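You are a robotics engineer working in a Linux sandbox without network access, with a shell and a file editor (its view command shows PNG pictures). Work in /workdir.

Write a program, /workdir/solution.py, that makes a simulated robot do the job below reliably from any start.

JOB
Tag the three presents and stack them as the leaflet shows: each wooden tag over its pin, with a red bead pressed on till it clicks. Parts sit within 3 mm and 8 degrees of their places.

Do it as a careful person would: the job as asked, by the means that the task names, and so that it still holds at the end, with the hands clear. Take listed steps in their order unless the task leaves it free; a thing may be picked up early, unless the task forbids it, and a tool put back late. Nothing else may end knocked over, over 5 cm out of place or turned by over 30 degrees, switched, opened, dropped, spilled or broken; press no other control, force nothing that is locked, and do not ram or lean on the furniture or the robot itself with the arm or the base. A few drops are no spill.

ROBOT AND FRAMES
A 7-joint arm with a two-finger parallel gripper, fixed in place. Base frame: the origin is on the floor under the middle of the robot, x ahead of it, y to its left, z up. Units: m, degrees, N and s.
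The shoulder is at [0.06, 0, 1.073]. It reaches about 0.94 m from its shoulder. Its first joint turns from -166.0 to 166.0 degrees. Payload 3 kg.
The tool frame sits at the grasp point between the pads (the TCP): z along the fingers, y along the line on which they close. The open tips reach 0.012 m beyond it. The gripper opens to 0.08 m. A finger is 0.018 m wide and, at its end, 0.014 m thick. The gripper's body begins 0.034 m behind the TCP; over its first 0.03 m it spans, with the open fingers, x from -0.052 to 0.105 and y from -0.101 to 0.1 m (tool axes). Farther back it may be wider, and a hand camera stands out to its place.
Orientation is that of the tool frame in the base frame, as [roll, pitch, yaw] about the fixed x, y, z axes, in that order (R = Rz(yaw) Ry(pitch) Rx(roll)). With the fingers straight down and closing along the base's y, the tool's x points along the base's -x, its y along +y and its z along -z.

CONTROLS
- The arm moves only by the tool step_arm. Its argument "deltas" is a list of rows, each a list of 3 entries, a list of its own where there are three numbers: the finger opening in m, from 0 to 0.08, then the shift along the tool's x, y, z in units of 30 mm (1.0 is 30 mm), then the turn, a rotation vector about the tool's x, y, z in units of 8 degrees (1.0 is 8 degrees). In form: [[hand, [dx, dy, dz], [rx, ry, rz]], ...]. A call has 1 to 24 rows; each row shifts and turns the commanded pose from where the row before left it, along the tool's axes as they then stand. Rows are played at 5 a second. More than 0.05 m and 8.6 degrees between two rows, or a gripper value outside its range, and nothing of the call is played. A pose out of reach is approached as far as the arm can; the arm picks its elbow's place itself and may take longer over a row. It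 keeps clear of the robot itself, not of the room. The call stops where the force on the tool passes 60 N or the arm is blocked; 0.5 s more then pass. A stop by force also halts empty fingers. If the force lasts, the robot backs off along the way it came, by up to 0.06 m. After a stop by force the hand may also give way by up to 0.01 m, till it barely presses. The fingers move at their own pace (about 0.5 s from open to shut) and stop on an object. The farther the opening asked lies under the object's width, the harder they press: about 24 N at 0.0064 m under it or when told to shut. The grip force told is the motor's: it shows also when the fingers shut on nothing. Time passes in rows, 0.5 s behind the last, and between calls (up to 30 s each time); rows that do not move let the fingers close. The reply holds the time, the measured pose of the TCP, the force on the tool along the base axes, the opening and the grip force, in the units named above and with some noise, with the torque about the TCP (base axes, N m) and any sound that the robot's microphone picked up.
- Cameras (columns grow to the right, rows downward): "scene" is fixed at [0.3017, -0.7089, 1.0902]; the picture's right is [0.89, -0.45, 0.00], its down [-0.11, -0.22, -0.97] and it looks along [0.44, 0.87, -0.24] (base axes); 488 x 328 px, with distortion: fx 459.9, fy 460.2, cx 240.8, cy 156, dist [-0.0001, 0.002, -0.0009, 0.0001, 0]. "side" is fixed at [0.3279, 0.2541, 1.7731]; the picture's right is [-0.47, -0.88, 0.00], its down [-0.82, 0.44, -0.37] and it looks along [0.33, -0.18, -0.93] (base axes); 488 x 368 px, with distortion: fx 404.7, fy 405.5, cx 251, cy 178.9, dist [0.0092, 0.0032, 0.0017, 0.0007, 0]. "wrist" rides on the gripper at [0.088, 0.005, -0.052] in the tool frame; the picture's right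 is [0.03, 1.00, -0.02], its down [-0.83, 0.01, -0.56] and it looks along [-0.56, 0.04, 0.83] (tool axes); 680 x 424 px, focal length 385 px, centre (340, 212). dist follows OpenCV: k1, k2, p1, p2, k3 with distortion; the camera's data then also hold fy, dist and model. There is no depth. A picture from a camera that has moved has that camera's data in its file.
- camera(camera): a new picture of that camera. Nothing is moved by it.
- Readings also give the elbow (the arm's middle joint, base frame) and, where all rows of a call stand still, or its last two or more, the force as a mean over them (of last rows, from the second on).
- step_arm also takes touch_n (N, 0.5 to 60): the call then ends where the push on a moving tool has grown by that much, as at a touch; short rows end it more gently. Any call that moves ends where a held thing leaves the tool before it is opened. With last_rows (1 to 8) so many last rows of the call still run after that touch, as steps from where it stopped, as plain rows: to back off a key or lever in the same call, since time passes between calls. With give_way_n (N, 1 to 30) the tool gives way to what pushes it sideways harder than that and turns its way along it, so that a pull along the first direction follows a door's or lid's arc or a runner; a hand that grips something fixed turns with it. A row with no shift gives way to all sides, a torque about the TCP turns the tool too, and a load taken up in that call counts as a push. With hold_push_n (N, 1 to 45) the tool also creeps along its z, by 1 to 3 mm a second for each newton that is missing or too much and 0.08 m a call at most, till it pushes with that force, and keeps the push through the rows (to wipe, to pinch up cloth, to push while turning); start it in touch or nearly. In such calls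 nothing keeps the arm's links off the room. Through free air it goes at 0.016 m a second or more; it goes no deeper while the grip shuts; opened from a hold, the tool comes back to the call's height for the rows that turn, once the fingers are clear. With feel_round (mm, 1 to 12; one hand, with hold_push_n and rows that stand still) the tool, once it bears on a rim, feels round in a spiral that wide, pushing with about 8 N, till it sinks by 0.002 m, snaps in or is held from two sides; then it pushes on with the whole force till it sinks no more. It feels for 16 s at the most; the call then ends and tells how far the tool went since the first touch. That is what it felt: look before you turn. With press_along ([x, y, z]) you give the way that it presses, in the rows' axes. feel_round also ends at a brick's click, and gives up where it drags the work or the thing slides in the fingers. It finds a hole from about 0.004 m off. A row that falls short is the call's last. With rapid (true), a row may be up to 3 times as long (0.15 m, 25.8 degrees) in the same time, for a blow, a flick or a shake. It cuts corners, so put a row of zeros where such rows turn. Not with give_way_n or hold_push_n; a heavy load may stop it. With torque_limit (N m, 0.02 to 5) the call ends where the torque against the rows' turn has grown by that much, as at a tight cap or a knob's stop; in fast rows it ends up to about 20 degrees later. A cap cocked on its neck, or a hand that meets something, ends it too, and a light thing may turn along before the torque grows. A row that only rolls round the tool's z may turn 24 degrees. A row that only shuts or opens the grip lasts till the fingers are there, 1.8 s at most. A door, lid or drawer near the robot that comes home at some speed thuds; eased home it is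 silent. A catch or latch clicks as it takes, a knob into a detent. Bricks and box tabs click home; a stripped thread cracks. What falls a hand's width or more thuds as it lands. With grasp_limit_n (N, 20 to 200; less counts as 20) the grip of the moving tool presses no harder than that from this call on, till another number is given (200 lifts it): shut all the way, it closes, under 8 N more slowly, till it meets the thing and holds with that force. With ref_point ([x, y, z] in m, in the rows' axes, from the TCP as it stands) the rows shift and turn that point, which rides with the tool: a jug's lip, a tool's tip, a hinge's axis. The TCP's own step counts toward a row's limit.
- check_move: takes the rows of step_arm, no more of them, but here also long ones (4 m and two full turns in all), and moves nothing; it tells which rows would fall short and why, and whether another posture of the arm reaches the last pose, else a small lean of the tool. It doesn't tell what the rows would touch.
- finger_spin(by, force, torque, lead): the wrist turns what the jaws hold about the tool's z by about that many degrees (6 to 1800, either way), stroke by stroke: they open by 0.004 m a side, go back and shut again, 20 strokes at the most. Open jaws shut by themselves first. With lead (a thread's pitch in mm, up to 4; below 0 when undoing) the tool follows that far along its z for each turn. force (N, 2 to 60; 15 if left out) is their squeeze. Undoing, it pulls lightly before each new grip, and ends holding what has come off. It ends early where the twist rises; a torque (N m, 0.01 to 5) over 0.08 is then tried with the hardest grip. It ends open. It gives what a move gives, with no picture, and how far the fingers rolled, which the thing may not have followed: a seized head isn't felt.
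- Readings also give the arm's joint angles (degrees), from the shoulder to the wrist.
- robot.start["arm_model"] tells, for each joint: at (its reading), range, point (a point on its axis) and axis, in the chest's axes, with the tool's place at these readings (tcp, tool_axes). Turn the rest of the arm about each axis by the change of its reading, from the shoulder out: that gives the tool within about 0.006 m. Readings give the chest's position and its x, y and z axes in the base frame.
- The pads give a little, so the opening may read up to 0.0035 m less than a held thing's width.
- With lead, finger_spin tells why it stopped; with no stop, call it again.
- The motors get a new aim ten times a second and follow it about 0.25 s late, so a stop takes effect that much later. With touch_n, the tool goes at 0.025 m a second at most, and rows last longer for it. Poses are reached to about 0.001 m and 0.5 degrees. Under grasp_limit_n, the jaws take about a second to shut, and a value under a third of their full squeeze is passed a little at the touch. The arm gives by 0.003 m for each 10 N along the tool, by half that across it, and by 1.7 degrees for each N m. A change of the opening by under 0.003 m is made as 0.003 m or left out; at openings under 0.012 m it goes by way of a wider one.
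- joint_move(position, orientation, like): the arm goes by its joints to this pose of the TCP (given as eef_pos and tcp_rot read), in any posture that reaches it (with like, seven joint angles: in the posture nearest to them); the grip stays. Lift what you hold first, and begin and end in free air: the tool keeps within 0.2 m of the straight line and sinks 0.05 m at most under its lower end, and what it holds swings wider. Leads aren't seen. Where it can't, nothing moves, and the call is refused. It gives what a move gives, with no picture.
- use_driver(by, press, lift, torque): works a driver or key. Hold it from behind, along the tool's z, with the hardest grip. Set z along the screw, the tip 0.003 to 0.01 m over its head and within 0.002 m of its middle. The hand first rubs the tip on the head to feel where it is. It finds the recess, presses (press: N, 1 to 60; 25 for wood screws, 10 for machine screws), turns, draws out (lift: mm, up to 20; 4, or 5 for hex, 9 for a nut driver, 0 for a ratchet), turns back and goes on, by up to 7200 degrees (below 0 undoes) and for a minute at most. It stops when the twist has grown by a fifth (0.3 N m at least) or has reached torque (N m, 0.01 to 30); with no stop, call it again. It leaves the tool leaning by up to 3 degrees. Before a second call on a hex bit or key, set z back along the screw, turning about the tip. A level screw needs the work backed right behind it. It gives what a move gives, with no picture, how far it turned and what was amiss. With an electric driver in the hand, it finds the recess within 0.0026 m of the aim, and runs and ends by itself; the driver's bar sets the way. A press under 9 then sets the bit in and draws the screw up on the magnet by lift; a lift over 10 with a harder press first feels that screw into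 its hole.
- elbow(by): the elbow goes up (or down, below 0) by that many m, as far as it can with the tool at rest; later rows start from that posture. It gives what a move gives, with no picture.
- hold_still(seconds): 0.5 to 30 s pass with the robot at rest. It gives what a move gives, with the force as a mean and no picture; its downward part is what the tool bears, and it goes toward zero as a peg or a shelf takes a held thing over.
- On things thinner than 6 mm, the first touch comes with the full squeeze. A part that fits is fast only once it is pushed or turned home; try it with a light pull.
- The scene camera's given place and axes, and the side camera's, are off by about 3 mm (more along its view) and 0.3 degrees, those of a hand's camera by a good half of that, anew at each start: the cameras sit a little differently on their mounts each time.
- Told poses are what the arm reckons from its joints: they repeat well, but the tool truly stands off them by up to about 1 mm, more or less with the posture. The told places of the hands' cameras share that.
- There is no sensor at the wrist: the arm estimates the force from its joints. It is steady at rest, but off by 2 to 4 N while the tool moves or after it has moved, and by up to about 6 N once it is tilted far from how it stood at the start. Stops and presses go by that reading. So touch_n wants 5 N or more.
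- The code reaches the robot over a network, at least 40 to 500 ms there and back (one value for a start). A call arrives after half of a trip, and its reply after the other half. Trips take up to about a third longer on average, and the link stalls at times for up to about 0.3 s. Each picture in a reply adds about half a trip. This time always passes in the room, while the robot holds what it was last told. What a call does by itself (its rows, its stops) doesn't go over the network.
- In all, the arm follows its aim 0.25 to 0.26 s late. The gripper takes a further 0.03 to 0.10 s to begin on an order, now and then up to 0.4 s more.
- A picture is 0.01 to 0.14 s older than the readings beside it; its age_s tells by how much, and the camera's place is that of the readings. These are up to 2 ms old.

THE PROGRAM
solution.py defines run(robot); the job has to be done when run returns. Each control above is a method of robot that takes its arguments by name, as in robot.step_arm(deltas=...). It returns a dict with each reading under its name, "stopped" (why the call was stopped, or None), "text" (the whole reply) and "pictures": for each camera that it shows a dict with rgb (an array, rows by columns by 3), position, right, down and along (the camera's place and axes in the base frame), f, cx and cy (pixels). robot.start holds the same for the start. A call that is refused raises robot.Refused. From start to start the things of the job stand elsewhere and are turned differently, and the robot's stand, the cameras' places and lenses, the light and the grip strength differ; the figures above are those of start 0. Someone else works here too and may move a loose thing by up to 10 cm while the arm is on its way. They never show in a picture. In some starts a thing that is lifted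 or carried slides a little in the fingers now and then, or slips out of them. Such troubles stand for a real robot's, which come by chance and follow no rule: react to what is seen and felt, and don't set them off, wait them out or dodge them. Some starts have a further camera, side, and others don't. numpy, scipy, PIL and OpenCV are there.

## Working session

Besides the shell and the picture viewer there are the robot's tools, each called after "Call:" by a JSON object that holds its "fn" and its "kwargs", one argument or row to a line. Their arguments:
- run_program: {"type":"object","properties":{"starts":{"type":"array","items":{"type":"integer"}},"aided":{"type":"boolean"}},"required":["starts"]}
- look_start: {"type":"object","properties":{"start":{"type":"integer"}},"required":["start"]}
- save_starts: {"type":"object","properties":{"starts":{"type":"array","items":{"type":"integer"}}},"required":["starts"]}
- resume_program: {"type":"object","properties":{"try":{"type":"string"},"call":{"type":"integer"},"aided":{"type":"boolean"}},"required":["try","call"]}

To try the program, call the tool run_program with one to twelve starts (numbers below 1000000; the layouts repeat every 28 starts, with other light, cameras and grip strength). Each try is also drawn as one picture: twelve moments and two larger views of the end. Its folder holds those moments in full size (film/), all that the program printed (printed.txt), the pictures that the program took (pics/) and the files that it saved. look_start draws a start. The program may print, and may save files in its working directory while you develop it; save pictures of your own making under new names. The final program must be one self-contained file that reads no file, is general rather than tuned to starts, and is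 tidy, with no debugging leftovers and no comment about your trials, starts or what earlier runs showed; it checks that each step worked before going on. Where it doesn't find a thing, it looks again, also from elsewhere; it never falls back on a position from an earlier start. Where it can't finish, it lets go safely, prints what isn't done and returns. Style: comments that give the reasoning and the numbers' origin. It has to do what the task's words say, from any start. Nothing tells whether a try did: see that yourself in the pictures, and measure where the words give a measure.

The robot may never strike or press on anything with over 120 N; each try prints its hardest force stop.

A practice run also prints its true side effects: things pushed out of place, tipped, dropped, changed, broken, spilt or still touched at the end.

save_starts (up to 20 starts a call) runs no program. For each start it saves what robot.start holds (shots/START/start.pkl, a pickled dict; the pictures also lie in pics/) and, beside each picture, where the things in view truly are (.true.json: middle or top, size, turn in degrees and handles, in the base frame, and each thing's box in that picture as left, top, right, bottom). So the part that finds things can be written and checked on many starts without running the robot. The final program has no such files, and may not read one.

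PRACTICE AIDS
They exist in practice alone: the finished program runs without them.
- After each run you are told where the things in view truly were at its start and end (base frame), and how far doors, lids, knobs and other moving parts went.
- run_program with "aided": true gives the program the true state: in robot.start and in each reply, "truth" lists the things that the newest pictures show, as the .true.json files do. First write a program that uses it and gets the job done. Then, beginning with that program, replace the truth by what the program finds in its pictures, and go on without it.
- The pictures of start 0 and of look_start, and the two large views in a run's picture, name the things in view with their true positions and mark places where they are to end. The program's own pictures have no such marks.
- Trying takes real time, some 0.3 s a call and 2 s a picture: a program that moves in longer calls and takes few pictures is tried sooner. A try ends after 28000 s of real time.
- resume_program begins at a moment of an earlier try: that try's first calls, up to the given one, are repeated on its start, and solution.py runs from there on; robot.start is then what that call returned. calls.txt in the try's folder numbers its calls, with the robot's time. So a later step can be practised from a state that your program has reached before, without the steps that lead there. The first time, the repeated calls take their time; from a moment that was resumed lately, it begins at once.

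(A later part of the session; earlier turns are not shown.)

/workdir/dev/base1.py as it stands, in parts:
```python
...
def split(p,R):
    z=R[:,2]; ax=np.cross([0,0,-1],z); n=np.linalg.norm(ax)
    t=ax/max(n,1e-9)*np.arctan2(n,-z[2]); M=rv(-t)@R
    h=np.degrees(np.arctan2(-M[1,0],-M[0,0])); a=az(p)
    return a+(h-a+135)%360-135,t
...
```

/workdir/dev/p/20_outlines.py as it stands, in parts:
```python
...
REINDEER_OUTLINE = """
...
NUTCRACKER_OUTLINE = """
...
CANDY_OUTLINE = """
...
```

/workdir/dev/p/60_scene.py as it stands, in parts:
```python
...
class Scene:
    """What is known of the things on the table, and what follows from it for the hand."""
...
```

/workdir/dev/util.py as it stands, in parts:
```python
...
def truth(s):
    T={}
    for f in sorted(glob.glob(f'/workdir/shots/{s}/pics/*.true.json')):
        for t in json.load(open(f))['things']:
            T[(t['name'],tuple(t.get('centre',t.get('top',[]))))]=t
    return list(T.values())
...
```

```bash
cd /workdir/dev; cat p/70_job.py; cat dbg.py
```

```text
# ---------------------------------------------------------------- the job

RELEASE = 8 * MM            # how much wider than a part the fingers open to leave it
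HOVER = 30 * MM             # the height of the last look before a grasp
PRESS_LIMIT = 52            # N: push fits take up to 42, and the arm stops itself at 60


class Setback(Exception):
    """A step hasn't worked; it is begun again with a new look."""


class Job:
    def __init__(self, robot):
        self.robot = robot
        self.arm = Arm(robot)
        self.scene = Scene()
        self.held = None        # the part in the hand,
        self.hold = None        # the tool's pose in that part's frame,
        self.held_width = 0.0   # and the opening with which it was taken

    # ------------------------------------------------------------ getting about

    def travel(self, target, opening=None):
        """Go up, over everything that is in the way, and down to `target`."""
        arm, scene = self.arm, self.scene
        load = scene.load_of(self.held) if self.held else []
        points = [HAND_POINTS, finger_points(arm.width), finger_points(opening or arm.width)]
        points += [apply(inv(arm.tool), part.body().surface(0.01)) for part in load]
        points, obstacles = np.vstack(points), scene.obstacles(load)
        path = arm.sweep(target)
        allowed = max(scene.trespass(path[0]), scene.trespass(target)) + 0.015
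        heights = []
        for tool in path:
            height = tool[2, 3] + max(0, 0.01 - clearance(apply(tool, points), obstacles, 0.02))
            if scene.trespass(tool) > allowed:      # the palm then passes over a bottle's height
                height = max(height, scene.board.frame[2, 3] + 0.25)
            heights.append(height)
        # Without dips, and up one step early, since the arm cuts corners.
        heights = ndimage.maximum_filter1d(heights, 3)
        heights = np.minimum(np.maximum.accumulate(heights),
                             np.maximum.accumulate(heights[::-1])[::-1])
        path = [shifted(tool, UP * (z - tool[2, 3])) for tool, z in zip(path, heights)]
        arm.aim = arm.tool
        if heights[0] > arm.tool[2, 3] + 0.02:
            self.check(arm.move(path[0]))
        if opening is not None:
            arm.opening = min(opening, WIDE)
        if clearance(apply(target, points), obstacles, 0.02) > 0.01:
            self.check(arm.move(*path, target, rest=1))
        else:
            self.check(arm.move(*path))
            self.check(arm.move(target, rest=1, touch_n=10))

    def check(self, stopped):
        """Follow the held part after a move; see that it is still there and the move complete."""
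        part = self.held
        if part:
            self.scene.update(part, self.arm.tool @ inv(self.hold))
            if stopped:
                self.arm.grip(0)
            if self.arm.width < self.held_width / 3:
                self.held = None
                raise Setback(f"the {part.name} slipped out of the fingers")
        if stopped:
            raise Setback(f"the arm was stopped ({stopped})")

    def look_at(self, point, distance, heading):
        self.travel(self.arm.view_pose(point, distance, heading), None if self.held else WIDE)
        return self.arm.look()

    # ------------------------------------------------------------ finding things

    def overview(self, angle):
        """A picture of a table of usual height, over the whole depth of the arm's reach."""
        return self.look_at(polar(angle, 0.62, 0.75), 0.5, angle)

    def first_sight(self):
        """Find the brown present, beginning where the room's camera is pointed."""
        brown = self.scene.brown
        camera = self.robot.start["pictures"]["scene"]
        aim = max(range(-150, 151, 5), key=lambda angle:
                  unit(polar(angle, 0.7, 0.75) - camera["position"]) @ camera["along"])
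        for angle in aim + np.array([0, 25, -25, 50, -50, 80, -80, 110, -110, 145, -145]):
            if abs(angle) < 160:
                view = self.overview(angle)
                plane = level_pose(polar(angle, 0.66, 0.795), angle)
                fit = self.scene.best_fit(brown, view, search_part([view], brown, plane, (0.3, 0.35), 3))
                if fit and fit.count > 250:
                    brown.frame = fit.frame
                    return view
        raise Setback("the brown present is nowhere to be seen")

    def calibrate(self, views):
        """Fit the camera's mounting and the kit's size to pictures of the brown present."""
        brown = self.scene.brown
        # The first picture has told its direction; its distance goes with its size.
        eye, first, trials = views[0].camera[:3, 3], brown.mm, []
        for brown.mm in first * np.arange(0.92, 1.13, 0.02):
            guess = level_pose(eye + (brown.frame[:3, 3] - eye) * brown.mm / first,
                               yaw_of(brown.frame))
            trials.append((fit_part(views, brown, guess, (5, 5, 5, 1, 1, 2), (12, 8, 5)), brown.mm))
        fit, brown.mm = max(trials, key=lambda trial: trial[0].score)
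        fit = fit_part(views, brown, fit.frame, (20, 20, 20, 1, 1, 5),
                       (12, 10, 8, 5, 3, 3, 2, 2, 2, 2), calibrate=True)
        scores = [fit_part([view], brown, fit.frame, [0.001] * 6, (2,)).score for view in views]
        trace("calibrated", brown.mm * 1e3, self.arm.optics.correction[:3, 3] * 1e3, fit.frame, np.array(scores))
        if min(scores) < 0.45:
            brown.mm, self.arm.optics.correction = first, np.eye(4)
            raise Setback("the pictures of the brown present don't agree")
        brown.frame = fit.frame
        for part in (*self.scene.parts, self.scene.board):
            part.mm = brown.mm

    def touch_off(self):
        """Pictures can't tell how high the camera sits over the fingertips: feel it."""
        arm, brown = self.arm, self.scene.brown
        top = brown.frame[:3, 3]
        self.travel(hand_pose(top + UP * (TIP + 12 * MM), azimuth(top)), 0.0)
        arm.sink(28 * MM, 2 * MM, 6)
        error = arm.tool[2, 3] - TIP - top[2]
        arm.rise(HOVER)
        trace("touch", error * 1e3)
        if abs(error) > 10 * MM:
            raise Setback("the brown present's top isn't where it was seen")
        arm.optics.correction = shifted(arm.optics.correction, -error * arm.mount[2, :3])
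        brown.frame = level_pose(top + UP * error, yaw_of(brown.frame))

    def survey(self):
        self.scene = Scene()
        self.arm.optics.correction = np.eye(4)
        scene, brown, board = self.scene, self.scene.brown, self.scene.board
        views = [self.first_sight()]
        top = brown.frame[:3, 3]
        angle = azimuth(top)
        side = np.copysign(20, azimuth(self.arm.tool[:3, 3]) - angle)
        views += [self.overview(angle + side), self.overview(angle - side)]
        # Near and far pictures tell the size; turning the hand tells where the camera sits.
        self.calibrate(views + [self.look_at(top, distance, angle + turn)
                                for distance, turn in ((0.2, -80), (0.3, 30), (0.24, 140))])
        self.touch_off()

        plane = level_pose(brown.at(-UP * Present.HEIGHT), angle - 90)
        fits = [fit_part(views, board, guess, (20, 20, 0.001, 0.001, 0.001, 5),
                         (20, 12, 8, 5, 3, 2), brown.blocks())
                for guess in search_part(views, board, plane, (0.3, 0.25), 3, 90)]
        fit = max(fits, key=lambda fit: fit.score, default=None)
        trace("board", [(f.score, f.count) for f in fits], fit.frame)
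        if fit is None or fit.score < 0.3:
            raise Setback("the board isn't to be seen")
        board.frame = fit.frame

        sightings = [(spot, self.look_at(spot, 0.38, azimuth(spot)))
                     for spot in board.at([(-240, 0, 0), (240, 0, 0)])]
        for part in scene.parts[1:]:
            fits = [scene.search(part, view, spot, 0.27, [board.frame[2, 3]])
                    for spot, view in sightings]
            if any(fits):
                part.frame = max(filter(None, fits), key=lambda fit: fit.evidence).frame
        for part in scene.parts:
            if part.frame is None:
                self.find(part)
        # The board's outline doesn't tell its ends apart; the tags are at the end with the fittings.
        if sum(apply(inv(board.frame), tag.middle())[0] for tag in scene.tags) < 0:
            board.frame = board.frame @ level_pose((0, 0, 0), 180)

    def find(self, part):
        """Look for a part round its last place, from several sides, then all over the board."""
        scene = self.scene
        spots = list(scene.board.at([(x, 0, 0) for x in (-330, -110, 110, 330)]))
        looks = [(spot, 0.36, turn) for turn in (0, 90) for spot in spots]
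        if part.frame is not None:
            last = np.r_[part.middle()[:2], scene.board.frame[2, 3] + 0.02]
            looks = [(last, 0.33, turn) for turn in (0, 90, 180, -90)] + looks
        for spot, distance, turn in looks:
            view = self.look_at(spot, distance, azimuth(spot) + turn)
            # A search bears 2 cm of error in height, so the stack's three storeys will do.
            levels = scene.board.frame[2, 3] + np.arange(3) * Present.HEIGHT * part.mm
            fit = scene.search(part, view, spot, 0.24, levels)
            if fit:
                known = part.frame
                scene.update(part, fit.frame)
                near = 0.3 if part is scene.brown else 0.2
                if scene.measure(part, self.look_at(part.middle(), near, azimuth(spot) + turn)):
                    return
                scene.update(part, known)
        raise Setback(f"the {part.name} is nowhere to be seen")

    def locate(self, part, heading):
        near = 0.3 if part is self.scene.brown else 0.2
        if not self.scene.measure(part, self.look_at(part.middle(), near, heading)):
            self.find(part)

    # ------------------------------------------------------------ taking and leaving

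    def seize(self, part, grasp):
        arm, scene = self.arm, self.scene
        planned = part.frame @ grasp.pose
        self.travel(shifted(planned, UP * HOVER), grasp.opening)
        seen = scene.measure(part, arm.look())
        target = part.frame @ grasp.pose
        if not seen or apart(planned, target)[0] > 6 * MM:
            raise Setback(f"the {part.name} isn't where it was")
        arm.settle(shifted(target, UP * HOVER), 1 * MM)
        depth = arm.tool[2, 3] - target[2, 3]
        if grasp.kind == "flat":
            # Only 3 mm of edge stand up: feel for the ground, then just clear it.
            arm.sink(depth + 6 * MM, force=6)
            if arm.tool[2, 3] > target[2, 3] + 1.5 * MM:
                raise Setback(f"the fingers met something at the {part.name}")
            arm.rise(arm.tool[2, 3] - arm.aim[2, 3] + 0.4 * MM)
        else:
            self.check(arm.sink(depth))
        arm.grip(0)
        # The pads give by up to 3.5 mm, and a tag may shift into a narrower hold.
        if not max(0.3 * grasp.width, grasp.width - 7 * MM) < arm.width < grasp.width + 5 * MM:
            arm.grip(grasp.opening)
            raise Setback(f"the fingers missed the {part.name}")

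    def take(self, part, grasp):
        self.seize(part, grasp)
        self.held, self.hold, self.held_width = part, grasp.held, self.arm.width
        part.placed = False
        self.check(self.arm.rise(0.02))
        self.measure_held(self.arm.look())

    def measure_held(self, view):
        self.check(None)
        if not self.scene.measure(self.held, view, in_hand=True):
            raise Setback(f"the {self.held.name} isn't seen in the fingers")
        trace("hold change", self.hold @ inv(self.arm.tool) @ self.held.frame)
        self.hold = inv(self.held.frame) @ self.arm.tool

    def let_go(self):
        self.check(None)
        self.held = None
        self.arm.grip(self.arm.width + RELEASE + 1 * MM)
        self.arm.rise(HOVER)

    def put_aside(self):
        """Leave the held part on a free piece of the board."""
        place = self.scene.free_place(self.held, self.hold, self.held_width)
        if place is not None:
            self.travel(shifted(place @ self.hold, UP * 0.012))
        ground = self.scene.board.frame[2, 3]
        self.arm.sink(self.held.at(UP * self.held.low[2])[2] - ground + 2 * MM, force=6)
        self.let_go()

    def bring(self, gap):
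        """Carry the held part to `gap` above its goal; gives the tool's pose at the goal.

        Part and base are measured in one picture, so that errors of arm and camera cancel.
        """
        part, scene, arm = self.held, self.scene, self.arm
        turn = None
        for _ in range(5):
            efforts = {each: scene.leaving_effort(part, part.goal(each) @ self.hold, self.held_width)
                       for each in part.TURNS}
            if turn is None or efforts[turn] == np.inf:
                turn = min(efforts, key=efforts.get)
            if efforts[turn] == np.inf:
                raise Setback(f"the {part.name} can't be put in place as it is held")
            planned = part.goal(turn) @ self.hold
            self.travel(shifted(planned, UP * gap))
            view = arm.look()
            self.measure_held(view)
            if not scene.confirm(part.base, view):
                self.find(part.base)
            elif apart(planned, part.goal(turn) @ self.hold)[0] < 4 * MM:
                return part.goal(turn) @ self.hold
        raise Setback(f"the {part.name} couldn't be lined up")

    def set_present(self):
        arm = self.arm
        target = self.bring(HOVER)
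        arm.settle(shifted(target, UP * 4 * MM), 0.5 * MM)
        arm.sink(arm.tool[2, 3] - target[2, 3] + 1.5 * MM, 2 * MM, 6)
        self.let_go()

    def thread_tag(self):
        arm, tag = self.arm, self.held
        pin = Present.PIN_HEIGHT * tag.mm
        for _ in range(4):
            target = self.bring(pin + 6 * MM)
            arm.settle(shifted(target, UP * (pin + 2 * MM)), 0.3 * MM, inv(self.hold)[:3, 3])
            room = self.scene.room_under(arm.tool, [arm.width + RELEASE], tag)
            stopped = arm.sink(min(room, arm.tool[2, 3] - target[2, 3]) - 0.7 * MM, 1.5 * MM, 6)
            # A tag that has met the pin's tip swings up in the fingers with hardly any force.
            self.measure_held(arm.look())
            aside, above, _ = tag.error()
            trace("threaded", stopped, np.array(tag.error()) * (1e3, 1e3, 1))
            if aside < 1.8 * MM and above < pin - 2.5 * MM:
                return self.let_go()
            self.check(arm.rise(pin + 6 * MM))
        raise Setback(f"the {tag.name} didn't go over its pin")

    def thread_bead(self):
        arm, bead = self.arm, self.held
        pin = (Present.PIN_HEIGHT - Tag.THICKNESS) * bead.mm
        target = self.bring(pin + 12 * MM)
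        # The bore catches the pin from about 1 mm off. Sliding round on the pin's tip would
        # drag the light present along, so further tries are made in hops.
        hops = [(0, 0)] + [(1.4, angle) for angle in (0, 180, 60, 240, 120, 300)]
        hops += [(2.7, angle) for angle in (0, 180, 30, 210, 150, 330, 90, 270)]
        for radius, angle in hops:
            spot = target @ pose(rot(UP * angle) @ (radius * MM, 0, 0))
            arm.settle(shifted(spot, UP * (pin + 2.5 * MM)), 0.3 * MM, inv(self.hold)[:3, 3])
            self.check(None)
            arm.sink(arm.tool[2, 3] - spot[2, 3] - 2 * MM, 1.2 * MM, 5)
            trace("bead down", radius, angle, (arm.tool - spot)[:3, 3] * 1e3)
            if arm.tool[2, 3] < spot[2, 3] + pin / 2:
                return self.let_go()
            arm.rise(spot[2, 3] + pin + 2.5 * MM - arm.aim[2, 3])
        raise Setback("the bead didn't go over its pin")

    def press(self, bead):
        """Press a bead home with the shut fingertips; in a grip it would slide at 14 N."""
        arm = self.arm
        top = bead.goal()[:3, 3] + UP * (Bead.RADIUS + Bead.CLICK_WAY) * bead.mm
        poses = [hand_pose(top + UP * TIP, yaw_of(bead.goal(turn))) for turn in bead.TURNS]
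        target = min(poses, key=lambda tool: apart(tool, arm.tool)[1] / 200
                     + self.scene.effort(shifted(tool, -UP * 4 * MM), [0], bead))
        self.travel(shifted(target, UP * 0.015), 0.0)
        arm.settle(shifted(target, UP * 3 * MM), 0.5 * MM)
        start, idle, clicks = arm.tool, arm.force, arm.clicks
        for _ in range(24):
            push = arm.force - idle
            if arm.clicks > clicks or push[2] > PRESS_LIMIT or arm.tool[2, 3] < target[2, 3] - 7 * MM:
                break
            # The arm yields 1 mm to 1.8 N and bends outward by a sixth of that. Unless the aim
            # makes up for it, and for sideways push and drift, the present is dragged along.
            down = np.clip((PRESS_LIMIT - push[2]) / 3, 1, 3) * MM
            aside = 0.1 * MM * push + 0.7 * (start - arm.tool)[:3, 3]
            if push[2] > 2:
                aside -= outward(top) * down / 6
            if arm.move(shifted(arm.aim, aside * (1, 1, 0) - UP * down), stride=2 * MM, rest=2):
                break
        bead.clicked = arm.clicks > clicks
        arm.move(start, stride=4 * MM)
        arm.rise(HOVER)

    # ------------------------------------------------------------ the steps

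    def make_workable(self):
        """Draw the brown present by its pin to where it can be worked on, if it isn't there."""
        scene, arm, brown = self.scene, self.arm, self.scene.brown
        for _ in range(4):
            if scene.awkwardness(brown.frame) < 0:
                return
            pull = scene.best_pull()
            trace("pull", pull * 1e3, scene.awkwardness(brown.frame))
            grasp = scene.best_grasp(brown, brown.pin_grasps(), [shifted(brown.frame, pull)])
            if grasp is None:
                break
            self.seize(brown, grasp)
            start = arm.tool
            arm.move(shifted(arm.aim, pull), stride=5 * MM, touch_n=15)
            scene.update(brown, shifted(brown.frame, (arm.tool - start)[:3, 3]))
            arm.grip(grasp.opening)
            arm.rise(HOVER)
            self.locate(brown, azimuth(brown.middle()))
        raise Setback("the brown present can't be brought within reach")

    def transfer(self, part):
        """Take a part to its goal; by way of the board if no one grasp serves both ends."""
        scene = self.scene
        for _ in range(3):
            goals = [part.goal(turn) for turn in part.TURNS]
            grasp = scene.best_grasp(part, part.grasps(), goals)
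            heading = azimuth(part.middle()) + (twist_of(part.frame @ grasp.pose) if grasp else 0)
            self.locate(part, heading)
            grasp = scene.best_grasp(part, part.grasps(), goals)
            trace("grasp", part.name, grasp and (grasp.cost, grasp.kind, grasp.pose[:3, 3] * 1e3, lean_of(grasp.pose), twist_of(part.frame @ grasp.pose)))
            if grasp:
                self.take(part, grasp)
                {Present: self.set_present, Tag: self.thread_tag, Bead: self.thread_bead}[type(part)]()
                return
            by_pin = part.pin_grasps() if isinstance(part, Present) else []
            grasp = scene.best_grasp(part, part.grasps() + by_pin)
            if grasp is None:
                break
            trace("relay", part.name, grasp.cost, grasp.kind, grasp.pose[:3, 3] * 1e3, lean_of(grasp.pose), twist_of(part.frame @ grasp.pose))
            self.take(part, grasp)
            self.put_aside()
        raise Setback(f"the {part.name} can't be gripped where it lies")

    def verify(self, part):
        """Look at a part that the hand has just left on its base."""
        tool = self.arm.tool
        view = self.look_at(part.middle(), 0.18, azimuth(tool[:3, 3]) + twist_of(tool))
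        part.placed = False
        part.placed = (self.scene.confirm(part.base, view) and self.scene.measure(part, view)
                       and part.in_place())
        trace("VERIFY", part.name, part.placed, np.array(part.error()) * (1e3, 1e3, 1))
        if not part.placed:
            raise Setback(f"the {part.name} doesn't sit right on the {part.base.name}")

    def install(self, part):
        self.make_workable()
        if not part.placed:
            clicks = self.arm.clicks
            self.transfer(part)
            if isinstance(part, Bead):
                part.clicked = self.arm.clicks > clicks
            self.verify(part)
        if isinstance(part, Bead) and not part.clicked:
            self.press(part)
            self.verify(part)
            if not part.clicked:
                raise Setback(f"the bead on the {part.base.name} didn't click")

    def inspect(self):
        """Measure the whole stack anew, from further sides for what the first doesn't show."""
        scene = self.scene
        unseen = [scene.brown] + [part for part in scene.parts if part.placed]
        middle = scene.brown.at(UP * 25)
        headings = sorted(yaw_of(scene.brown.frame) + np.array([-90, 90]),
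                          key=lambda heading: abs(wrap(heading - azimuth(middle) - TWIST_MIDDLE)))
        for heading in (headings[0], yaw_of(scene.brown.frame), headings[1]):
            if unseen:
                view = self.look_at(middle, 0.25, heading)
                unseen = [part for part in unseen if not scene.measure(part, view)
                          or (part.base and not part.in_place(1.4))]
        for part in scene.parts[1:]:
            trace("INSPECT", part.name, part in unseen, np.array(part.error()) * (1e3, 1e3, 1))
        for part in unseen:
            part.placed = False

    def recover(self):
        """After a setback: get clear, with an empty hand."""
        self.arm.rise(0.02)
        try:
            self.check(None)
            if self.held:
                self.put_aside()
        except Setback:
            if self.held:
                self.arm.sink(0.15, force=6)
                self.held = None
                self.arm.grip(self.arm.width + RELEASE)
                self.arm.rise(HOVER)

    def persist(self, step, *arguments, tries=6):
        for left in reversed(range(tries)):
            try:
                return step(*arguments)
            except Setback as setback:
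                trace("SETBACK", setback)
                self.recover()
                if not left:
                    raise
                print(f"Trying again: {setback}.")

    def undone(self):
        return [part for part in self.scene.parts[1:]
                if not part.placed or (isinstance(part, Bead) and not part.clicked)]

    def work(self):
        self.persist(self.survey, tries=3)
        for _ in range(3):
            for part in self.undone():
                self.persist(self.install, part)
            self.persist(self.inspect)
            if not self.undone():
                return


def run(robot):
    job = Job(robot)
    try:
        job.work()
    except (Setback, robot.Refused) as reason:
        print(f"Giving up: {reason}.")
        job.recover()
    job.arm.rise(0.05)
    for part in job.undone():
        print(f"Not done: the {part.name} on the {part.base.name}.")
    if not job.undone():
        print("Done: the presents are stacked and tagged, and all three beads have clicked.")


import pickle,traceback,time
np.set_printoptions(suppress=True,precision=2,linewidth=200)
PICS=[]
LOG=open('log.txt','w',buffering=1)
def log(*a): print(*a,file=LOG)
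def show(F): return f'{np.round(F[:3,3]*1e3,1)} yaw {yaw_of(F):.1f} tilt {tilt_of(F):.1f}'
def trace(*a): log(*[show(x) if isinstance(x,np.ndarray) and x.shape==(4,4) else round(float(x),3) if isinstance(x,float) else x for x in a])
class Spy:
    def __init__(s,r): s.r=r;s.start=r.start;s.Refused=r.Refused;s.n=0;s.last=r.start
    def __getattr__(s,name):
        def call(**k):
            o=getattr(s.r,name)(**k);s.n+=1
            if name=='camera':
                PICS.append(dict(name=str(s.n),pic={a:b for a,b in o['pictures'][k['camera']].items() if a!='rgb'},png=cv2.imencode('.png',np.asarray(o['pictures'][k['camera']]['rgb']))[1] if KEEP else None,p=np.array(s.last['eef_pos']),R=Rotation.from_euler('xyz',s.last['tcp_rot'],degrees=True).as_matrix(),w=s.last['gripper_width'],truth=o.get('truth'),
                   state=[(p.frame,p.placed) for p in JOB[0].scene.parts],mm=JOB[0].scene.brown.mm,corr=JOB[0].arm.optics.correction,board=JOB[0].scene.board.frame))
                log(f'   #{s.n} pic {len(PICS)-1}')
                for t in o.get('truth') or []:
                    key=(t['name'],tuple(t.get('centre',())),t.get('yaw'),t.get('tilt'))
                    if key not in SEEN and any(w in t['name'] for w in ('present',' tag','bead')): SEEN.add(key);log('      TRUTH',*key)
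            elif 'eef_pos' in o:
                s.last=o;ex={a:b for a,b in o.items() if a not in ('stopped','text','t','eef_pos','tcp_rot','force','moment','gripper_width','grasp_force','joint angles','elbow','chest position','chest axes','truth','pictures','mean force') and 'joints allow' not in a}
                log(f"   #{s.n} {o['t']} {name[:5]} n={len(k.get('deltas',[]))}",{a:b for a,b in k.items() if a!='deltas'} or '',np.array(o['eef_pos'])*1e3,'F',o.get('mean force',o['force']),'w',round(o['gripper_width']*1e3,1),'q',[round(x) for x in o['joint angles']],(o['stopped'] or '')[:110],ex or '')
            return o
        return call
KEEP=False;SEEN=set();JOB=[];_run=run;_init=Job.__init__
def _i(s,r): JOB.append(s);_init(s,r)
Job.__init__=_i
def run(robot):
    r=Spy(robot)
    try: _run(r)
    except Exception: log(traceback.format_exc());print(traceback.format_exc()[-400:])
    finally: pickle.dump(PICS,open('pics.pkl','wb'));print('t',r.last['t'],'calls',r.n,'pics',len(PICS),'cpu %.0f'%time.process_time())
```

```bash
cd /workdir/dev; ls; cat ed.py vis.py rep.py lg.sh lq.sh sv.py slides.py; cat util.py | head -60; ls ../runs | tail -30; du -sh ../runs; nproc; free -g
```

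```text
ba.py
ba2.py
ba3.py
base0.py
base1.py
cal007.pkl
cal012.pkl
dbg.py
dbg0.py
dims.py
e1.py
e2.py
e3.py
e4.py
e5.py
e6.py
ed.py
leaf.py
lg.sh
lq.sh
mk.sh
old
p
plan.py
rep.py
slides.py
sv.py
t1.py
t10.py
t11.py
t12.py
t13.py
t14.py
t2.py
t3.py
t4.py
t5.py
t6.py
t7.py
t8.py
t9.py
tagims.pkl
tagmask.pkl
tags.py
tags2.py
tags3.py
util.py
vis.py
x1.py
z.py
def sub(f,*pairs):
    import glob
    p=glob.glob('/workdir/dev/p/%s*.py'%f)[0] if f[0].isdigit() else f
    g=open(p).read()
    for a,b in zip(pairs[::2],pairs[1::2]):
        assert g.count(a)==1,(g.count(a),a)
        g=g.replace(a,b)
    open(p,'w').write(g)
import glob as _g,time,os
for _f in sorted(_g.glob('/workdir/dev/p/*.py')): exec(compile(open(_f).read(),_f,'exec'))
from util import *
np.set_printoptions(suppress=True,precision=2,linewidth=200)
def show(F): return f'{np.round(F[:3,3]*1e3,1)} yaw {yaw_of(F):.1f} tilt {tilt_of(F):.1f}'
QUIET=[0]
def trace(*a):
    if not QUIET[0]: print(*[show(x) if isinstance(x,np.ndarray) and x.shape==(4,4) else round(float(x),3) if isinstance(x,float) else x for x in a])
def load(r):
    P=pickle.load(open(f'/workdir/runs/{r}/pics.pkl','rb'));o=Optics();V=[]
    fs=sorted(_g.glob(f'/workdir/runs/{r}/pics/*wrist.png'))[-len(P):]
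    for k,p in enumerate(P):
        if 'rgb' not in p['pic']: p['pic']['rgb']=cv2.imdecode(p['png'],1) if p['png'] is not None else cv2.imread(fs[k])[...,::-1].copy()
        v=View(p['pic'],pose(p['p'],p['R']),p['w'],o);v.name=p['name'];v.truth=p['truth'];v.rec=p;V.append(v)
    return o,V
def scene_at(v):
    S=Scene();p=v.rec;v.optics.correction=p['corr'];S.board.frame=p['board'];S.board.mm=p['mm']
    for part,(f,pl) in zip(S.parts,p['state']): part.frame=f;part.placed=pl;part.mm=p['mm']
    return S
def overlay(v,shape,frame,blocks=(),k=2,im=None):
    if im is None: im=cv2.resize(np.uint8(255*(v.rgb/255)**.7),None,fx=k,fy=k,interpolation=cv2.INTER_CUBIC)
    pts,pull,off,found,_=match_edges(v,shape,frame,2,blocks)
    for u,o,f in zip(v.project(pts),off,found):
        cv2.circle(im,tuple(np.int32(np.round(((u+.5)*k-.5)*16))),14,(0,255,0) if f and abs(o)<.7 else (255,255,0) if f and abs(o)<1.5 else (0,80,255),-1,cv2.LINE_AA,4)
    return im
def true_frame(part,t,s):
    if isinstance(part,Present): return level_pose([*t['centre'][:2],t['centre'][2]+.0165*s],t['yaw'])
    return level_pose(t['centre'],t['yaw'])@pose(-(part.low+part.high)/2*s*MM)
# rep.py NNN : short report of a batch
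import sys,glob,re
for d in sorted(glob.glob(f'/workdir/runs/{sys.argv[1]}_*'),key=lambda d:int(d.split('start')[1])):
    L=open(d+'/log.txt').read().splitlines()
    s=int(d.split('start')[1]);print('==',d.split('/')[-1],'layout',s%28)
    n=0;ins=[]
    for l in L:
        m=re.match(r'\s+#(\d+) ',l)
        if m: n=m.group(1)
        if l.startswith(('SETBACK','relay','pull','Traceback')) or (l.startswith('VERIFY') and 'False' in l): print('  ',n,l[:200])
        elif l.startswith('grasp') and ('None' in l or float(re.search(r'\((?:np.float64\()?([\d.]+)',l).group(1))>0.01): print('  ',n,re.sub(r'np.float64|array|\s\s+','',l)[:130])
        elif l.startswith('bead down') and not l.startswith('bead down 0 0'): print('  ',n,l)
        elif l.startswith('INSPECT'): ins.append(re.sub(r'\s+',' ',l[8:].replace(' present','').replace(' tag','').replace(' False','')))
    print('   ',' | '.join(ins))
#!/bin/sh
# lg.sh run from to : log lines between calls
awk -v a=$2 -v b=$3 '/^   #/{n=substr($1,2)+0} n>=a&&n<=b' /workdir/runs/$1/log.txt | sed -e 's/np.float64//g' -e 's/the force on the tool changed by as much as was asked.*/TOUCH/' -e 's/step_ //' -e 's/  */ /g' | cut -c1-${4:-170}
#!/bin/sh
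/workdir/dev/lg.sh $1 $2 $3 ${4:-150} | grep -v -e " rest " | sed -e 's/q \[[^]]*\] *//' -e 's/\[\[.*//' -e "s/{'touch_n': \([0-9]*\)}/T\1/"
# sv.py run k1 k2 ... (or run:k) : pictures with the state known at the NEXT picture (suffix b: state before; r: raw; f: fittings only)
from vis import *
import sys
ims=[];ks=sys.argv[2:];z=2 if len(ks)==1 else 1;R={}
for a in ks:
    run=sys.argv[1]
    if ':' in a: s,a=a.split(':');run=run.split('_')[0]+'_start'+s
    if run not in R: R[run]=load(run)
    o,V=R[run]
    k=int(a.rstrip('brf'));v=V[k];S=scene_at(V[min(k+(a[-1]!='b'),len(V)-1)]);im=None
    for p in S.parts:
        if p.frame is not None and a[-1] not in 'rf': im=overlay(v,p,p.frame,S.blocks([p]),z,im)
    if im is None: im=cv2.resize(np.uint8(255*(v.rgb/255)**.7),None,fx=z,fy=z)
    if a[-1]=='f':
        for b in S.board.fittings():
            c=v.project(apply(b.frame,np.array([(-1,-1,1),(1,-1,1),(1,1,1),(-1,1,1)])*b.half))
            cv2.polylines(im,[np.int32(((c+.5)*z-.5)*16)],True,(0,255,255),1,cv2.LINE_AA,4)
    ims.append(im)
sheet(ims,min(2,len(ims)),'../v/a.png',ks)
import glob,re,sys,numpy as np
for f in sorted(glob.glob(f'/workdir/runs/{sys.argv[1]}*/log.txt')):
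    L=open(f).read().splitlines();out=[];name=None;n=0
    for l in L:
        m=re.match(r'\s+#(\d+) ',l)
        if m: n=m.group(1)
        if l.startswith('grasp'): name=l.split()[1];first=True
        if 'left the tool' in l: out.append(f'#{n} {name} LEFT')
        if l.startswith('hold change'):
            v=[float(x) for x in re.findall(r'-?\d+\.?\d*',l)]
            if np.linalg.norm(v[:3])>(3.5 if first else 1.6) or (name!='red' and (v[4]>2.5 or (not first and abs(v[3])>1.5))): out.append(f"#{n} {name}{'*'*first} {v}")
            first=False
    if out: print(f[14:-8],' | '.join(out))
import json,pickle,glob,numpy as np,cv2
def truth(s):
    T={}
    for f in sorted(glob.glob(f'/workdir/shots/{s}/pics/*.true.json')):
        for t in json.load(open(f))['things']:
            T[(t['name'],tuple(t.get('centre',t.get('top',[]))))]=t
    return list(T.values())
def start(s): return pickle.load(open(f'/workdir/shots/{s}/start.pkl','rb'))
def sheet(ims,cols,path,labels=None):
    h=max(i.shape[0] for i in ims);w=max(i.shape[1] for i in ims)
    rows=(len(ims)+cols-1)//cols
    S=np.zeros((rows*h,cols*w,3),np.uint8)
    for k,i in enumerate(ims):
        if i.ndim==2: i=np.dstack([i]*3)
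        S[k//cols*h:k//cols*h+i.shape[0],k%cols*w:k%cols*w+i.shape[1]]=i
        if labels is not None: cv2.putText(S,str(labels[k]),(k%cols*w+4,k//cols*h+18),0,0.6,(255,255,0),2)
    cv2.imwrite(path,S[...,::-1])
012_start117
012_start118
012_start121
012_start127
012_start129
012_start132
012_start133
012_start135
012_start136
012_start137
013_start0
013_start7
013_start8
014_start0
014_start7
014_start8
015_start1
015_start15
015_start17
015_start2
015_start20
015_start21
015_start25
015_start3
015_start4
015_start5
015_start6
015_start8
016_start21
016_start5
1.3G	../runs
2
               total        used        free      shared  buff/cache   available
Mem:               3           0           3           0           0           3
Swap:              0           0           0
```

View /workdir/start0/pics/000_scene.png

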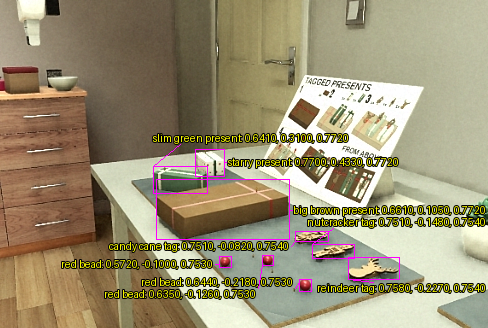

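```bash
cd /workdir/dev; python3 rep.py 015 | uniq -f1 | cut -c1-150
```

```text
== 015_start1 layout 1
   61 grasp starry present ((1.6666666666666667), 'sides', ([ 0.,0., -5.65]), ([-20.,-0.,0.]), (40.89008200008715))
   77 VERIFY starry present False [2.9  0.   0.84]
   77 SETBACK the starry present doesn't sit right on the brown present
   101 grasp reindeer tag (4.0, 'flat', ([ -2.51, -34.79,9.6 ]), ([ 0., -0.,0.]), (18.448654391630924))
   109 SETBACK the reindeer tag isn't seen in the fingers
   117 grasp reindeer tag (4.0, 'flat', ([ -2.51, -34.79,9.6 ]), ([ 0., -0.,0.]), (6.90645715544602))
   146 grasp nutcracker tag (4.0, 'flat', ([0., -38.65,9.6 ]), ([ 0., -0.,0.]), (4.1378366284170625))
   183 grasp candy cane tag (4.0, 'flat', ([ -2.42, -33.34,9.6 ]), ([ 0., -0.,0.]), (1.6015018351995423))
   236 bead down 1.4 0 [-0.62  0.01  8.87]
   242 bead down 1.4 180 [ 0.23 -0.21  1.77]
    green [1.28 0. 0.03] | starry [1.12 0. 0.76] | reindeer [0.17 0. 0.33] | nutcracker [0.25 0. 0.11] | candy cane [0.6 0. 0.17] | red bead [0.66 0. 
== 015_start2 layout 2
   28 pull [12.5  21.65  0.  ] 0.002
   89 grasp reindeer tag (4.0, 'flat', ([ -2.41, -33.37,9.73]), ([ 0., -0.,0.]), (205.3027429366458))
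   111 grasp nutcracker tag ((1.6666666666666667), 'sides', ([0., -37.08,8.48]), ([-20.,-0.,0.]), (54.272127253369064))
   153 VERIFY candy cane tag False [5.45 3.46 3.14]
   153 SETBACK the candy cane tag doesn't sit right on the starry present
   184 SETBACK the candy cane tag is nowhere to be seen
   267 grasp candy cane tag None
   267 SETBACK the candy cane tag can't be gripped where it lies
   277 grasp candy cane tag None
   277 SETBACK the candy cane tag can't be gripped where it lies
    
== 015_start3 layout 3
   67 grasp reindeer tag ((5.583333333333333), 'flat', ([ -2.44, -33.74,11.07]), ([-9.99,3.02,0.]), (25.53335192019577))
   96 SETBACK the reindeer tag can't be put in place as it is held
   105 grasp reindeer tag (4.0, 'flat', ([ -2.44, -33.74,9.69]), ([ 0., -0.,0.]), (160.063754597365))
   131 grasp nutcracker tag (2.5, 'sides', ([0., -37.49,8.99]), ([30.,0., -0.]), (-129.6926413707995))
   152 grasp candy cane tag None
   152 SETBACK the candy cane tag can't be gripped where it lies
   155 grasp candy cane tag None
   155 SETBACK the candy cane tag can't be gripped where it lies
   158 grasp candy cane tag None
   158 SETBACK the candy cane tag can't be gripped where it lies
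   161 grasp candy cane tag None
   161 SETBACK the candy cane tag can't be gripped where it lies
   164 grasp candy cane tag None
   164 SETBACK the candy cane tag can't be gripped where it lies
   167 grasp candy cane tag None
   167 SETBACK the candy cane tag can't be gripped where it lies
    
== 015_start4 layout 4
   44 grasp starry present (5.933333333333334, 'sides', ([0., -40.,-6.62]), ([9.8 , -14.07,0.]), (-93.0711379384708))
   52 SETBACK the starry present can't be put in place as it is held
   80 grasp reindeer tag (4.0, 'flat', ([ -2.41, -33.32,9.73]), ([ 0., -0.,0.]), (190.38902965377156))
   108 grasp nutcracker tag (4.416666666666667, 'flat', ([0., -37.02,10.47]), ([ 5.,0., -0.]), (212.0936920486157))
   116 SETBACK the nutcracker tag isn't seen in the fingers
   124 grasp nutcracker tag (4.0, 'flat', ([0., -37.02,9.73]), ([ 0., -0.,0.]), (207.50312909666104))
   153 grasp candy cane tag None
   153 SETBACK the candy cane tag can't be gripped where it lies
   156 grasp candy cane tag None
   156 SETBACK the candy cane tag can't be gripped where it lies
   159 grasp candy cane tag None
   159 SETBACK the candy cane tag can't be gripped where it lies
   162 grasp candy cane tag None
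   162 SETBACK the candy cane tag can't be gripped where it lies
   165 grasp candy cane tag None
   165 SETBACK the candy cane tag can't be gripped where it lies
   168 grasp candy cane tag None
   168 SETBACK the candy cane tag can't be gripped where it lies
    
== 015_start5 layout 5
   22 grasp green present ((2.5), 'sides', ([ 0.,0., -5.11]), ([30., -0.,0.]), (-25.188076759535264))
   62 grasp reindeer tag (1.6666666666666667, 'sides', ([ -2.41, -33.4 ,8.48]), ([20.,0., -0.]), (188.34548564684854))
   79 SETBACK the reindeer tag can't be put in place as it is held
   88 grasp reindeer tag (5.666666666666667, 'flat', ([ -2.41, -33.4 ,12.08]), ([20.,0., -0.]), (-109.62443403014947))
   110 SETBACK the reindeer tag slipped out of the fingers
   118 grasp reindeer tag (4.0, 'flat', ([ -2.41, -33.4 ,9.72]), ([ 0., -0.,0.]), (-70.29994876496488))
   140 SETBACK the reindeer tag isn't seen in the fingers
   149 grasp reindeer tag (4.0, 'flat', ([ -2.41, -33.4 ,9.72]), ([ 0., -0.,0.]), (224.5171512789081))
   205 grasp candy cane tag ((1.25), 'sides', ([ -2.32, -32.01,8.04]), ([-15.,-0.,0.]), (160.78245261616115))
   228 VERIFY candy cane tag False [0.79 0.   4.64]
   228 SETBACK the candy cane tag doesn't sit right on the starry present
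   231 grasp candy cane tag (4.0, 'flat', ([ -2.32, -32.01,9.72]), ([ 0., -0.,0.]), (-114.27699723994192))
    green [0.73 0. 0.03] | starry [1.33 0. 0.62] | reindeer [0.56 0. 0.84] | nutcracker [0.59 0. 0.28] | candy cane [0.67 0. 0.14] | red bead [ 0.63 0
== 015_start6 layout 6
   72 grasp reindeer tag ((2.3333333333333335), 'sides', ([ -2.49, -34.44,7.42]), ([-9.96, -6.03,0.]), (19.002102090915997))
   79 SETBACK the reindeer tag can't be put in place as it is held
   88 grasp reindeer tag (4.0, 'flat', ([ -2.49, -34.44,9.63]), ([ 0., -0.,0.]), (-18.97831769978967))
   150 grasp candy cane tag None
   150 SETBACK the candy cane tag can't be gripped where it lies
   153 grasp candy cane tag None
   153 SETBACK the candy cane tag can't be gripped where it lies
   156 grasp candy cane tag None
   156 SETBACK the candy cane tag can't be gripped where it lies
   159 grasp candy cane tag None
   159 SETBACK the candy cane tag can't be gripped where it lies
   162 grasp candy cane tag None
   162 SETBACK the candy cane tag can't be gripped where it lies
   165 grasp candy cane tag None
   165 SETBACK the candy cane tag can't be gripped where it lies
    
== 015_start8 layout 8
   57 SETBACK the starry present slipped out of the fingers
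   86 grasp reindeer tag (1.6666666666666667, 'sides', ([ -2.46, -34.05,8.42]), ([20.,0., -0.]), (41.006897025719695))
   94 SETBACK the reindeer tag can't be put in place as it is held
   103 grasp reindeer tag (4.0, 'flat', ([ -2.46, -34.05,9.67]), ([ 0., -0.,0.]), (48.03457513379402))
   132 grasp nutcracker tag (2.3333333333333335, 'sides', ([0., -37.84,7.45]), ([ 9.96,6.03, -0.]), (5.784539790479272))
   158 grasp candy cane tag None
   158 SETBACK the candy cane tag can't be gripped where it lies
   161 grasp candy cane tag None
   161 SETBACK the candy cane tag can't be gripped where it lies
   164 grasp candy cane tag None
   164 SETBACK the candy cane tag can't be gripped where it lies
   167 grasp candy cane tag None
   167 SETBACK the candy cane tag can't be gripped where it lies
   170 grasp candy cane tag None
   170 SETBACK the candy cane tag can't be gripped where it lies
   173 grasp candy cane tag None
   173 SETBACK the candy cane tag can't be gripped where it lies
    
== 015_start15 layout 15
   22 grasp green present (6.766666666666667, 'sides', ([ 0., 40., -5.65]), ([-19.59,14.28,0.]), (-121.03199869588184))
   63 grasp reindeer tag (4.0, 'flat', ([ -2.58, -35.78,9.52]), ([ 0., -0.,0.]), (194.32155748941574))
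   71 SETBACK the reindeer tag isn't seen in the fingers
   80 grasp reindeer tag (4.0, 'flat', ([ -2.58, -35.78,9.52]), ([ 0., -0.,0.]), (150.87836075129746))
   109 grasp nutcracker tag (1.5, 'sides', ([0., -39.75,5.92]), ([ 0., -6.,0.]), (179.45538927805558))
   174 VERIFY red bead False [ 0.5   2.36 30.08]
   174 SETBACK the red bead doesn't sit right on the brown present
   184 SETBACK the red bead isn't where it was
    
== 015_start17 layout 17
   20 pull [-91.76 -24.59   0.  ] 0.073
   33 grasp green present None
   33 relay green present 10.083 pin [ 0.   41.26 16.18] [-6.47 24.15  0.  ] 2.103
   67 grasp starry present (0.8333333333333334, 'sides', ([ 0.,0., -6.62]), ([10.,0., -0.]), (102.08151998726373))
   87 grasp reindeer tag (4.833333333333333, 'flat', ([ -2.44, -33.76,11.07]), ([10.,0., -0.]), (200.1579199468332))
   126 grasp nutcracker tag (1.25, 'sides', ([0., -37.51,8.01]), ([15.,0., -0.]), (217.81119093968437))
   149 grasp candy cane tag ((0.4166666666666667), 'sides', ([ -2.34, -32.35,6.83]), ([-5., -0.,0.]), (9.978088707659083))
   191 VERIFY red bead False [0.26 1.28 0.27]
   191 SETBACK the red bead doesn't sit right on the brown present
   198 grasp red bead None
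   198 SETBACK the red bead can't be gripped where it lies
   201 grasp red bead None
   201 SETBACK the red bead can't be gripped where it lies
   204 grasp red bead None
   204 SETBACK the red bead can't be gripped where it lies
   207 grasp red bead None
   207 SETBACK the red bead can't be gripped where it lies
   210 grasp red bead None
   210 SETBACK the red bead can't be gripped where it lies
    
== 015_start20 layout 20
   19 pull [-35.36 -35.36   0.  ] 0.037
   32 grasp green present None
   32 relay green present 10.917 pin [ 0.   41.47 16.49] [-9.06 33.81  0.  ] 178.911
   90 grasp reindeer tag (2.3333333333333335, 'sides', ([ -2.45, -33.93,7.46]), ([ 9.96, -6.03,0.]), (209.82690707416413))
   116 grasp nutcracker tag (4.0, 'flat', ([0., -37.7 ,9.68]), ([ 0., -0.,0.]), (208.60838020903986))
   125 SETBACK the nutcracker tag isn't seen in the fingers
   133 grasp nutcracker tag (4.0, 'flat', ([0., -37.7 ,9.68]), ([ 0., -0.,0.]), (156.22898027556766))
   159 grasp candy cane tag None
   159 SETBACK the candy cane tag can't be gripped where it lies
   162 grasp candy cane tag None
   162 SETBACK the candy cane tag can't be gripped where it lies
   165 grasp candy cane tag None
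   165 SETBACK the candy cane tag can't be gripped where it lies
   168 grasp candy cane tag None
   168 SETBACK the candy cane tag can't be gripped where it lies
   171 grasp candy cane tag None
   171 SETBACK the candy cane tag can't be gripped where it lies
   174 grasp candy cane tag None
   174 SETBACK the candy cane tag can't be gripped where it lies
    
== 015_start21 layout 21
   71 grasp starry present None
   71 relay starry present 10.917 pin [ 0.   34.17 16.49] [ 17.5  -30.31   0.  ] 21.098
   106 grasp reindeer tag ((5.666666666666667), 'flat', ([ -2.4 , -33.24,12.09]), ([-20.,-0.,0.]), (15.438251856355066))
   114 SETBACK the reindeer tag isn't seen in the fingers
   122 grasp reindeer tag (4.0, 'flat', ([ -2.4 , -33.24,9.74]), ([ 0., -0.,0.]), (3.798403404596286))
   130 SETBACK the reindeer tag isn't seen in the fingers
   138 grasp reindeer tag (4.0, 'flat', ([ -2.4 , -33.24,9.74]), ([ 0., -0.,0.]), (2.556212738608508))
   179 SETBACK the nutcracker tag isn't seen in the fingers
   188 grasp nutcracker tag (4.0, 'flat', ([0., -36.94,9.74]), ([ 0., -0.,0.]), (29.861835795242058))
    green [0.73 0. 0.16] | starry [1.49 0. 0.29] | reindeer [0.29 0. 0.17] | nutcracker [0.15 0. 0.16] | candy cane [0.46 0. 1.62] | red bead [ 0.59 0
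== 015_start25 layout 25
   20 pull [-65.   0.   0.] 0.05
   55 grasp starry present None
   55 relay starry present 10.917 pin [ 0.   35.48 16.49] [-9.06 33.81  0.  ] 9.783
   88 grasp reindeer tag ((4.833333333333333), 'flat', ([ -2.49, -34.52,11.01]), ([-10.,-0.,0.]), (38.73480903290451))
   96 SETBACK the reindeer tag isn't seen in the fingers
   105 grasp reindeer tag (4.0, 'flat', ([ -2.49, -34.52,9.63]), ([ 0., -0.,0.]), (26.352958258620532))
   217 SETBACK the red bead isn't where it was
   225 grasp red bead ((1.25), 'sides', ([0., 0., 9.02]), ([-15.,0.,0.]), (85.3829188486817))
   256 grasp red bead (2.5, 'sides', ([0., 0., 9.99]), ([30., -0.,0.]), (102.52152079931852))
    green [1.15 0. 0.21] | starry [1.1 0. 0.04] | reindeer [0.57 0. 0.11] | nutcracker [0.7 0. 0.07] | candy cane [0.84 0. 0.16] | red bead [ 0.66 0. 
```

```bash
cd /workdir/dev; cat > out.py <<'E'
from vis import *
S=Scene()
im=np.full((1000,1500,3),255,np.uint8)
for k,(t,o) in enumerate(zip(S.tags,(REINDEER_OUTLINE,NUTCRACKER_OUTLINE,CANDY_OUTLINE))):
    f=lambda p:np.int32(np.c_[p[:,0]*8+250+500*k,250-p[:,1]*8])
    for y in range(-90,31,10):
        cv2.line(im,(500*k,250-y*8),(500*k+499,250-y*8),(220,220,220));cv2.putText(im,str(y),(500*k,250-y*8),0,.5,(0,0,0))
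    for x in range(-30,31,10): cv2.line(im,(250+500*k+x*8,0),(250+500*k+x*8,999),(220,220,220))
    for l in o.split(';'): cv2.polylines(im,[f(np.array(l.split(),float).reshape(-1,2)/10)],True,(0,0,0),1,cv2.LINE_AA)
    cv2.circle(im,tuple(f(t.handle[None])[0]),5,(0,0,255),-1)
    print(t.name,t.low,t.high,t.width)
cv2.imwrite('../v/a.png',cv2.resize(im,None,fx=.7,fy=.7,interpolation=cv2.INTER_AREA))
E
python3 out.py
```

```text
reindeer tag [-27.  -54.6  -3.1] [29.5 27.   0. ] 29.200000000000003
nutcracker tag [-14.6 -84.6  -3.1] [14.1  4.7  0. ] 28.7
candy cane tag [-19.  -70.9  -3.1] [18.5  4.7  0. ] 34.4
```

View /workdir/v/a.png

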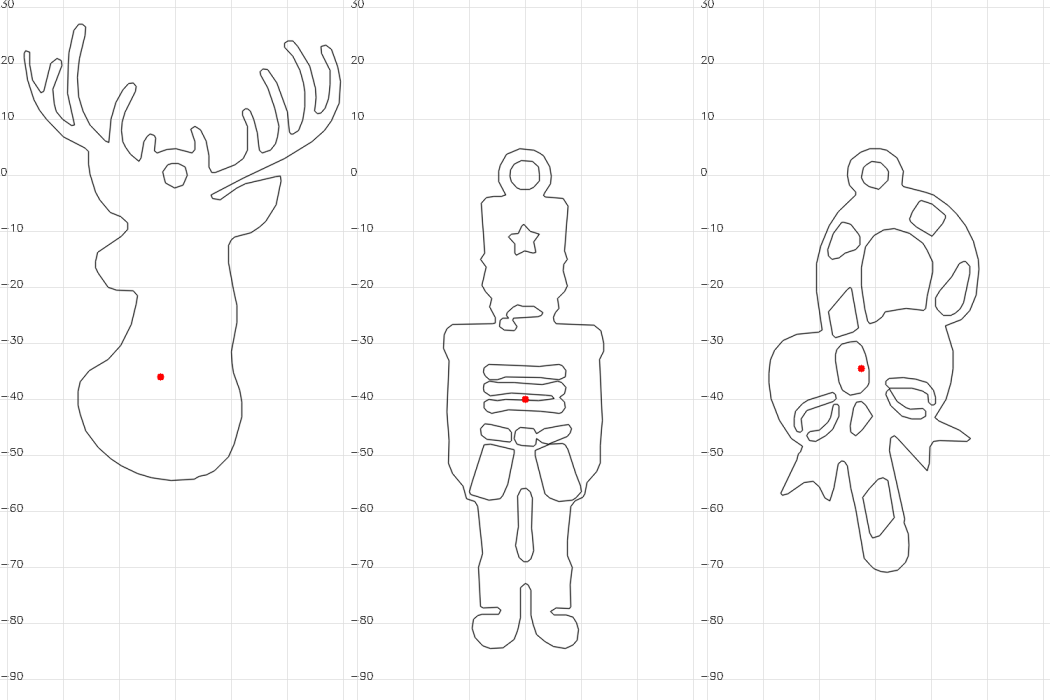

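```bash
cd /workdir/dev; cat plan.py; python3 - <<'E'
from util import *
for t in truth(3): print(t['name'],t.get('centre',t.get('top')),t.get('size'),t.get('yaw'),t.get('handles'))
E
```

```text
from util import *
from scipy.ndimage import map_coordinates as mc
fs=sorted(glob.glob('../runs/005_start0/pics/*wrist.png'))[2:6]
Q=[[[238,162],[691,162],[690,438],[234,432]],[[1257-952,160],[1717-952,161],[1717-952,441],[1253-952,435]],[[190,730-594],[719,726-594],[720,1047-594],[188,1045-594]],[[1224-952,727-594],[1757-952,726-594],[1758-952,1050-594],[1219-952,1043-594]]]
out=[]
for f,q in zip(fs,Q):
    im=cv2.imread(f)[::-1,::-1].copy();q=(np.float32(q)+.5)/1.4-.5
    dst=np.float32([[-125,-75],[125,-75],[125,75],[-125,75]])*6+[810,510]
    for it in range(3):
        H=cv2.getPerspectiveTransform(np.float32(q),np.float32(dst));w=cv2.warpPerspective(im,H,(1620,1020),flags=cv2.INTER_CUBIC);g=w.mean(2)
        L=[]
        for k in range(4):
            a,b=dst[k],dst[(k+1)%4];t=(b-a)/np.linalg.norm(b-a);n=np.array([t[1],-t[0]]);P=[]
            for u in np.linspace(.05,.95,40):
                p=a+(b-a)*u;s=np.arange(-12,13);v=mc(g,(p+s[:,None]*n).T[::-1],order=1);d=np.maximum(np.gradient(v),0)**2;P.append(p+n*(d@s)/d.sum())
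            vx,vy,x,y=cv2.fitLine(np.float32(P),cv2.DIST_HUBER,0,.01,.01).ravel();L.append(np.cross([x,y,1],[x+vx*100,y+vy*100,1]))
        C=np.array([np.cross(L[k-1],L[k]) for k in range(4)]);C=C[:,:2]/C[:,2:]
        q=cv2.perspectiveTransform(C[None],np.linalg.inv(H))[0]
    out.append(w.astype(float))
w=np.mean(out,0);cv2.imwrite('../v/plan.png',np.uint8(255*(w/255)**.6))
def edges(v,off):
    d=np.linalg.norm(np.gradient(v,axis=0),axis=1)
    return [round(float((i+(d[i-1]-d[i+1])/2/(d[i-1]-2*d[i]+d[i+1])-off)/6),1) for i in range(3,len(d)-3) if d[i]==d[i-3:i+4].max() and d[i]>3.5]
print('x at y=-55',edges(w[510+54*6:510+56*6].mean(0),810))
print('x at y=45',edges(w[510-47*6:510-45*6].mean(0),810))
for x in (-110,-15,2,70,108): print('y at x',x,[-e for e in edges(w[:,810+x*6-5:810+x*6+5].mean(1),510)])
big brown present [0.665, 0.41, 0.774] [0.234, 0.141, 0.054] -67.0 None
slim green present [0.532, 0.588, 0.774] [0.051, 0.122, 0.054] 132.0 None
starry present [0.403, 0.7, 0.771] [0.051, 0.108, 0.054] -81.0 None
reindeer tag [0.849, 0.156, 0.756] [0.053, 0.076, 0.003] 127.0 None
nutcracker tag [0.797, 0.212, 0.756] [0.027, 0.084, 0.003] -24.0 None
candy cane tag [0.762, 0.271, 0.756] [0.035, 0.071, 0.003] -66.0 None
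red bead [0.634, 0.145, 0.755] [0.017, 0.017, 0.015] 141.0 None
red bead [0.768, 0.121, 0.755] [0.017, 0.017, 0.015] -157.0 None
red bead [0.731, 0.199, 0.755] [0.017, 0.017, 0.015] 18.0 None
tagging board [0.627, 0.384, 0.747] [0.712, 0.272, 0.016] -58.0 None
```

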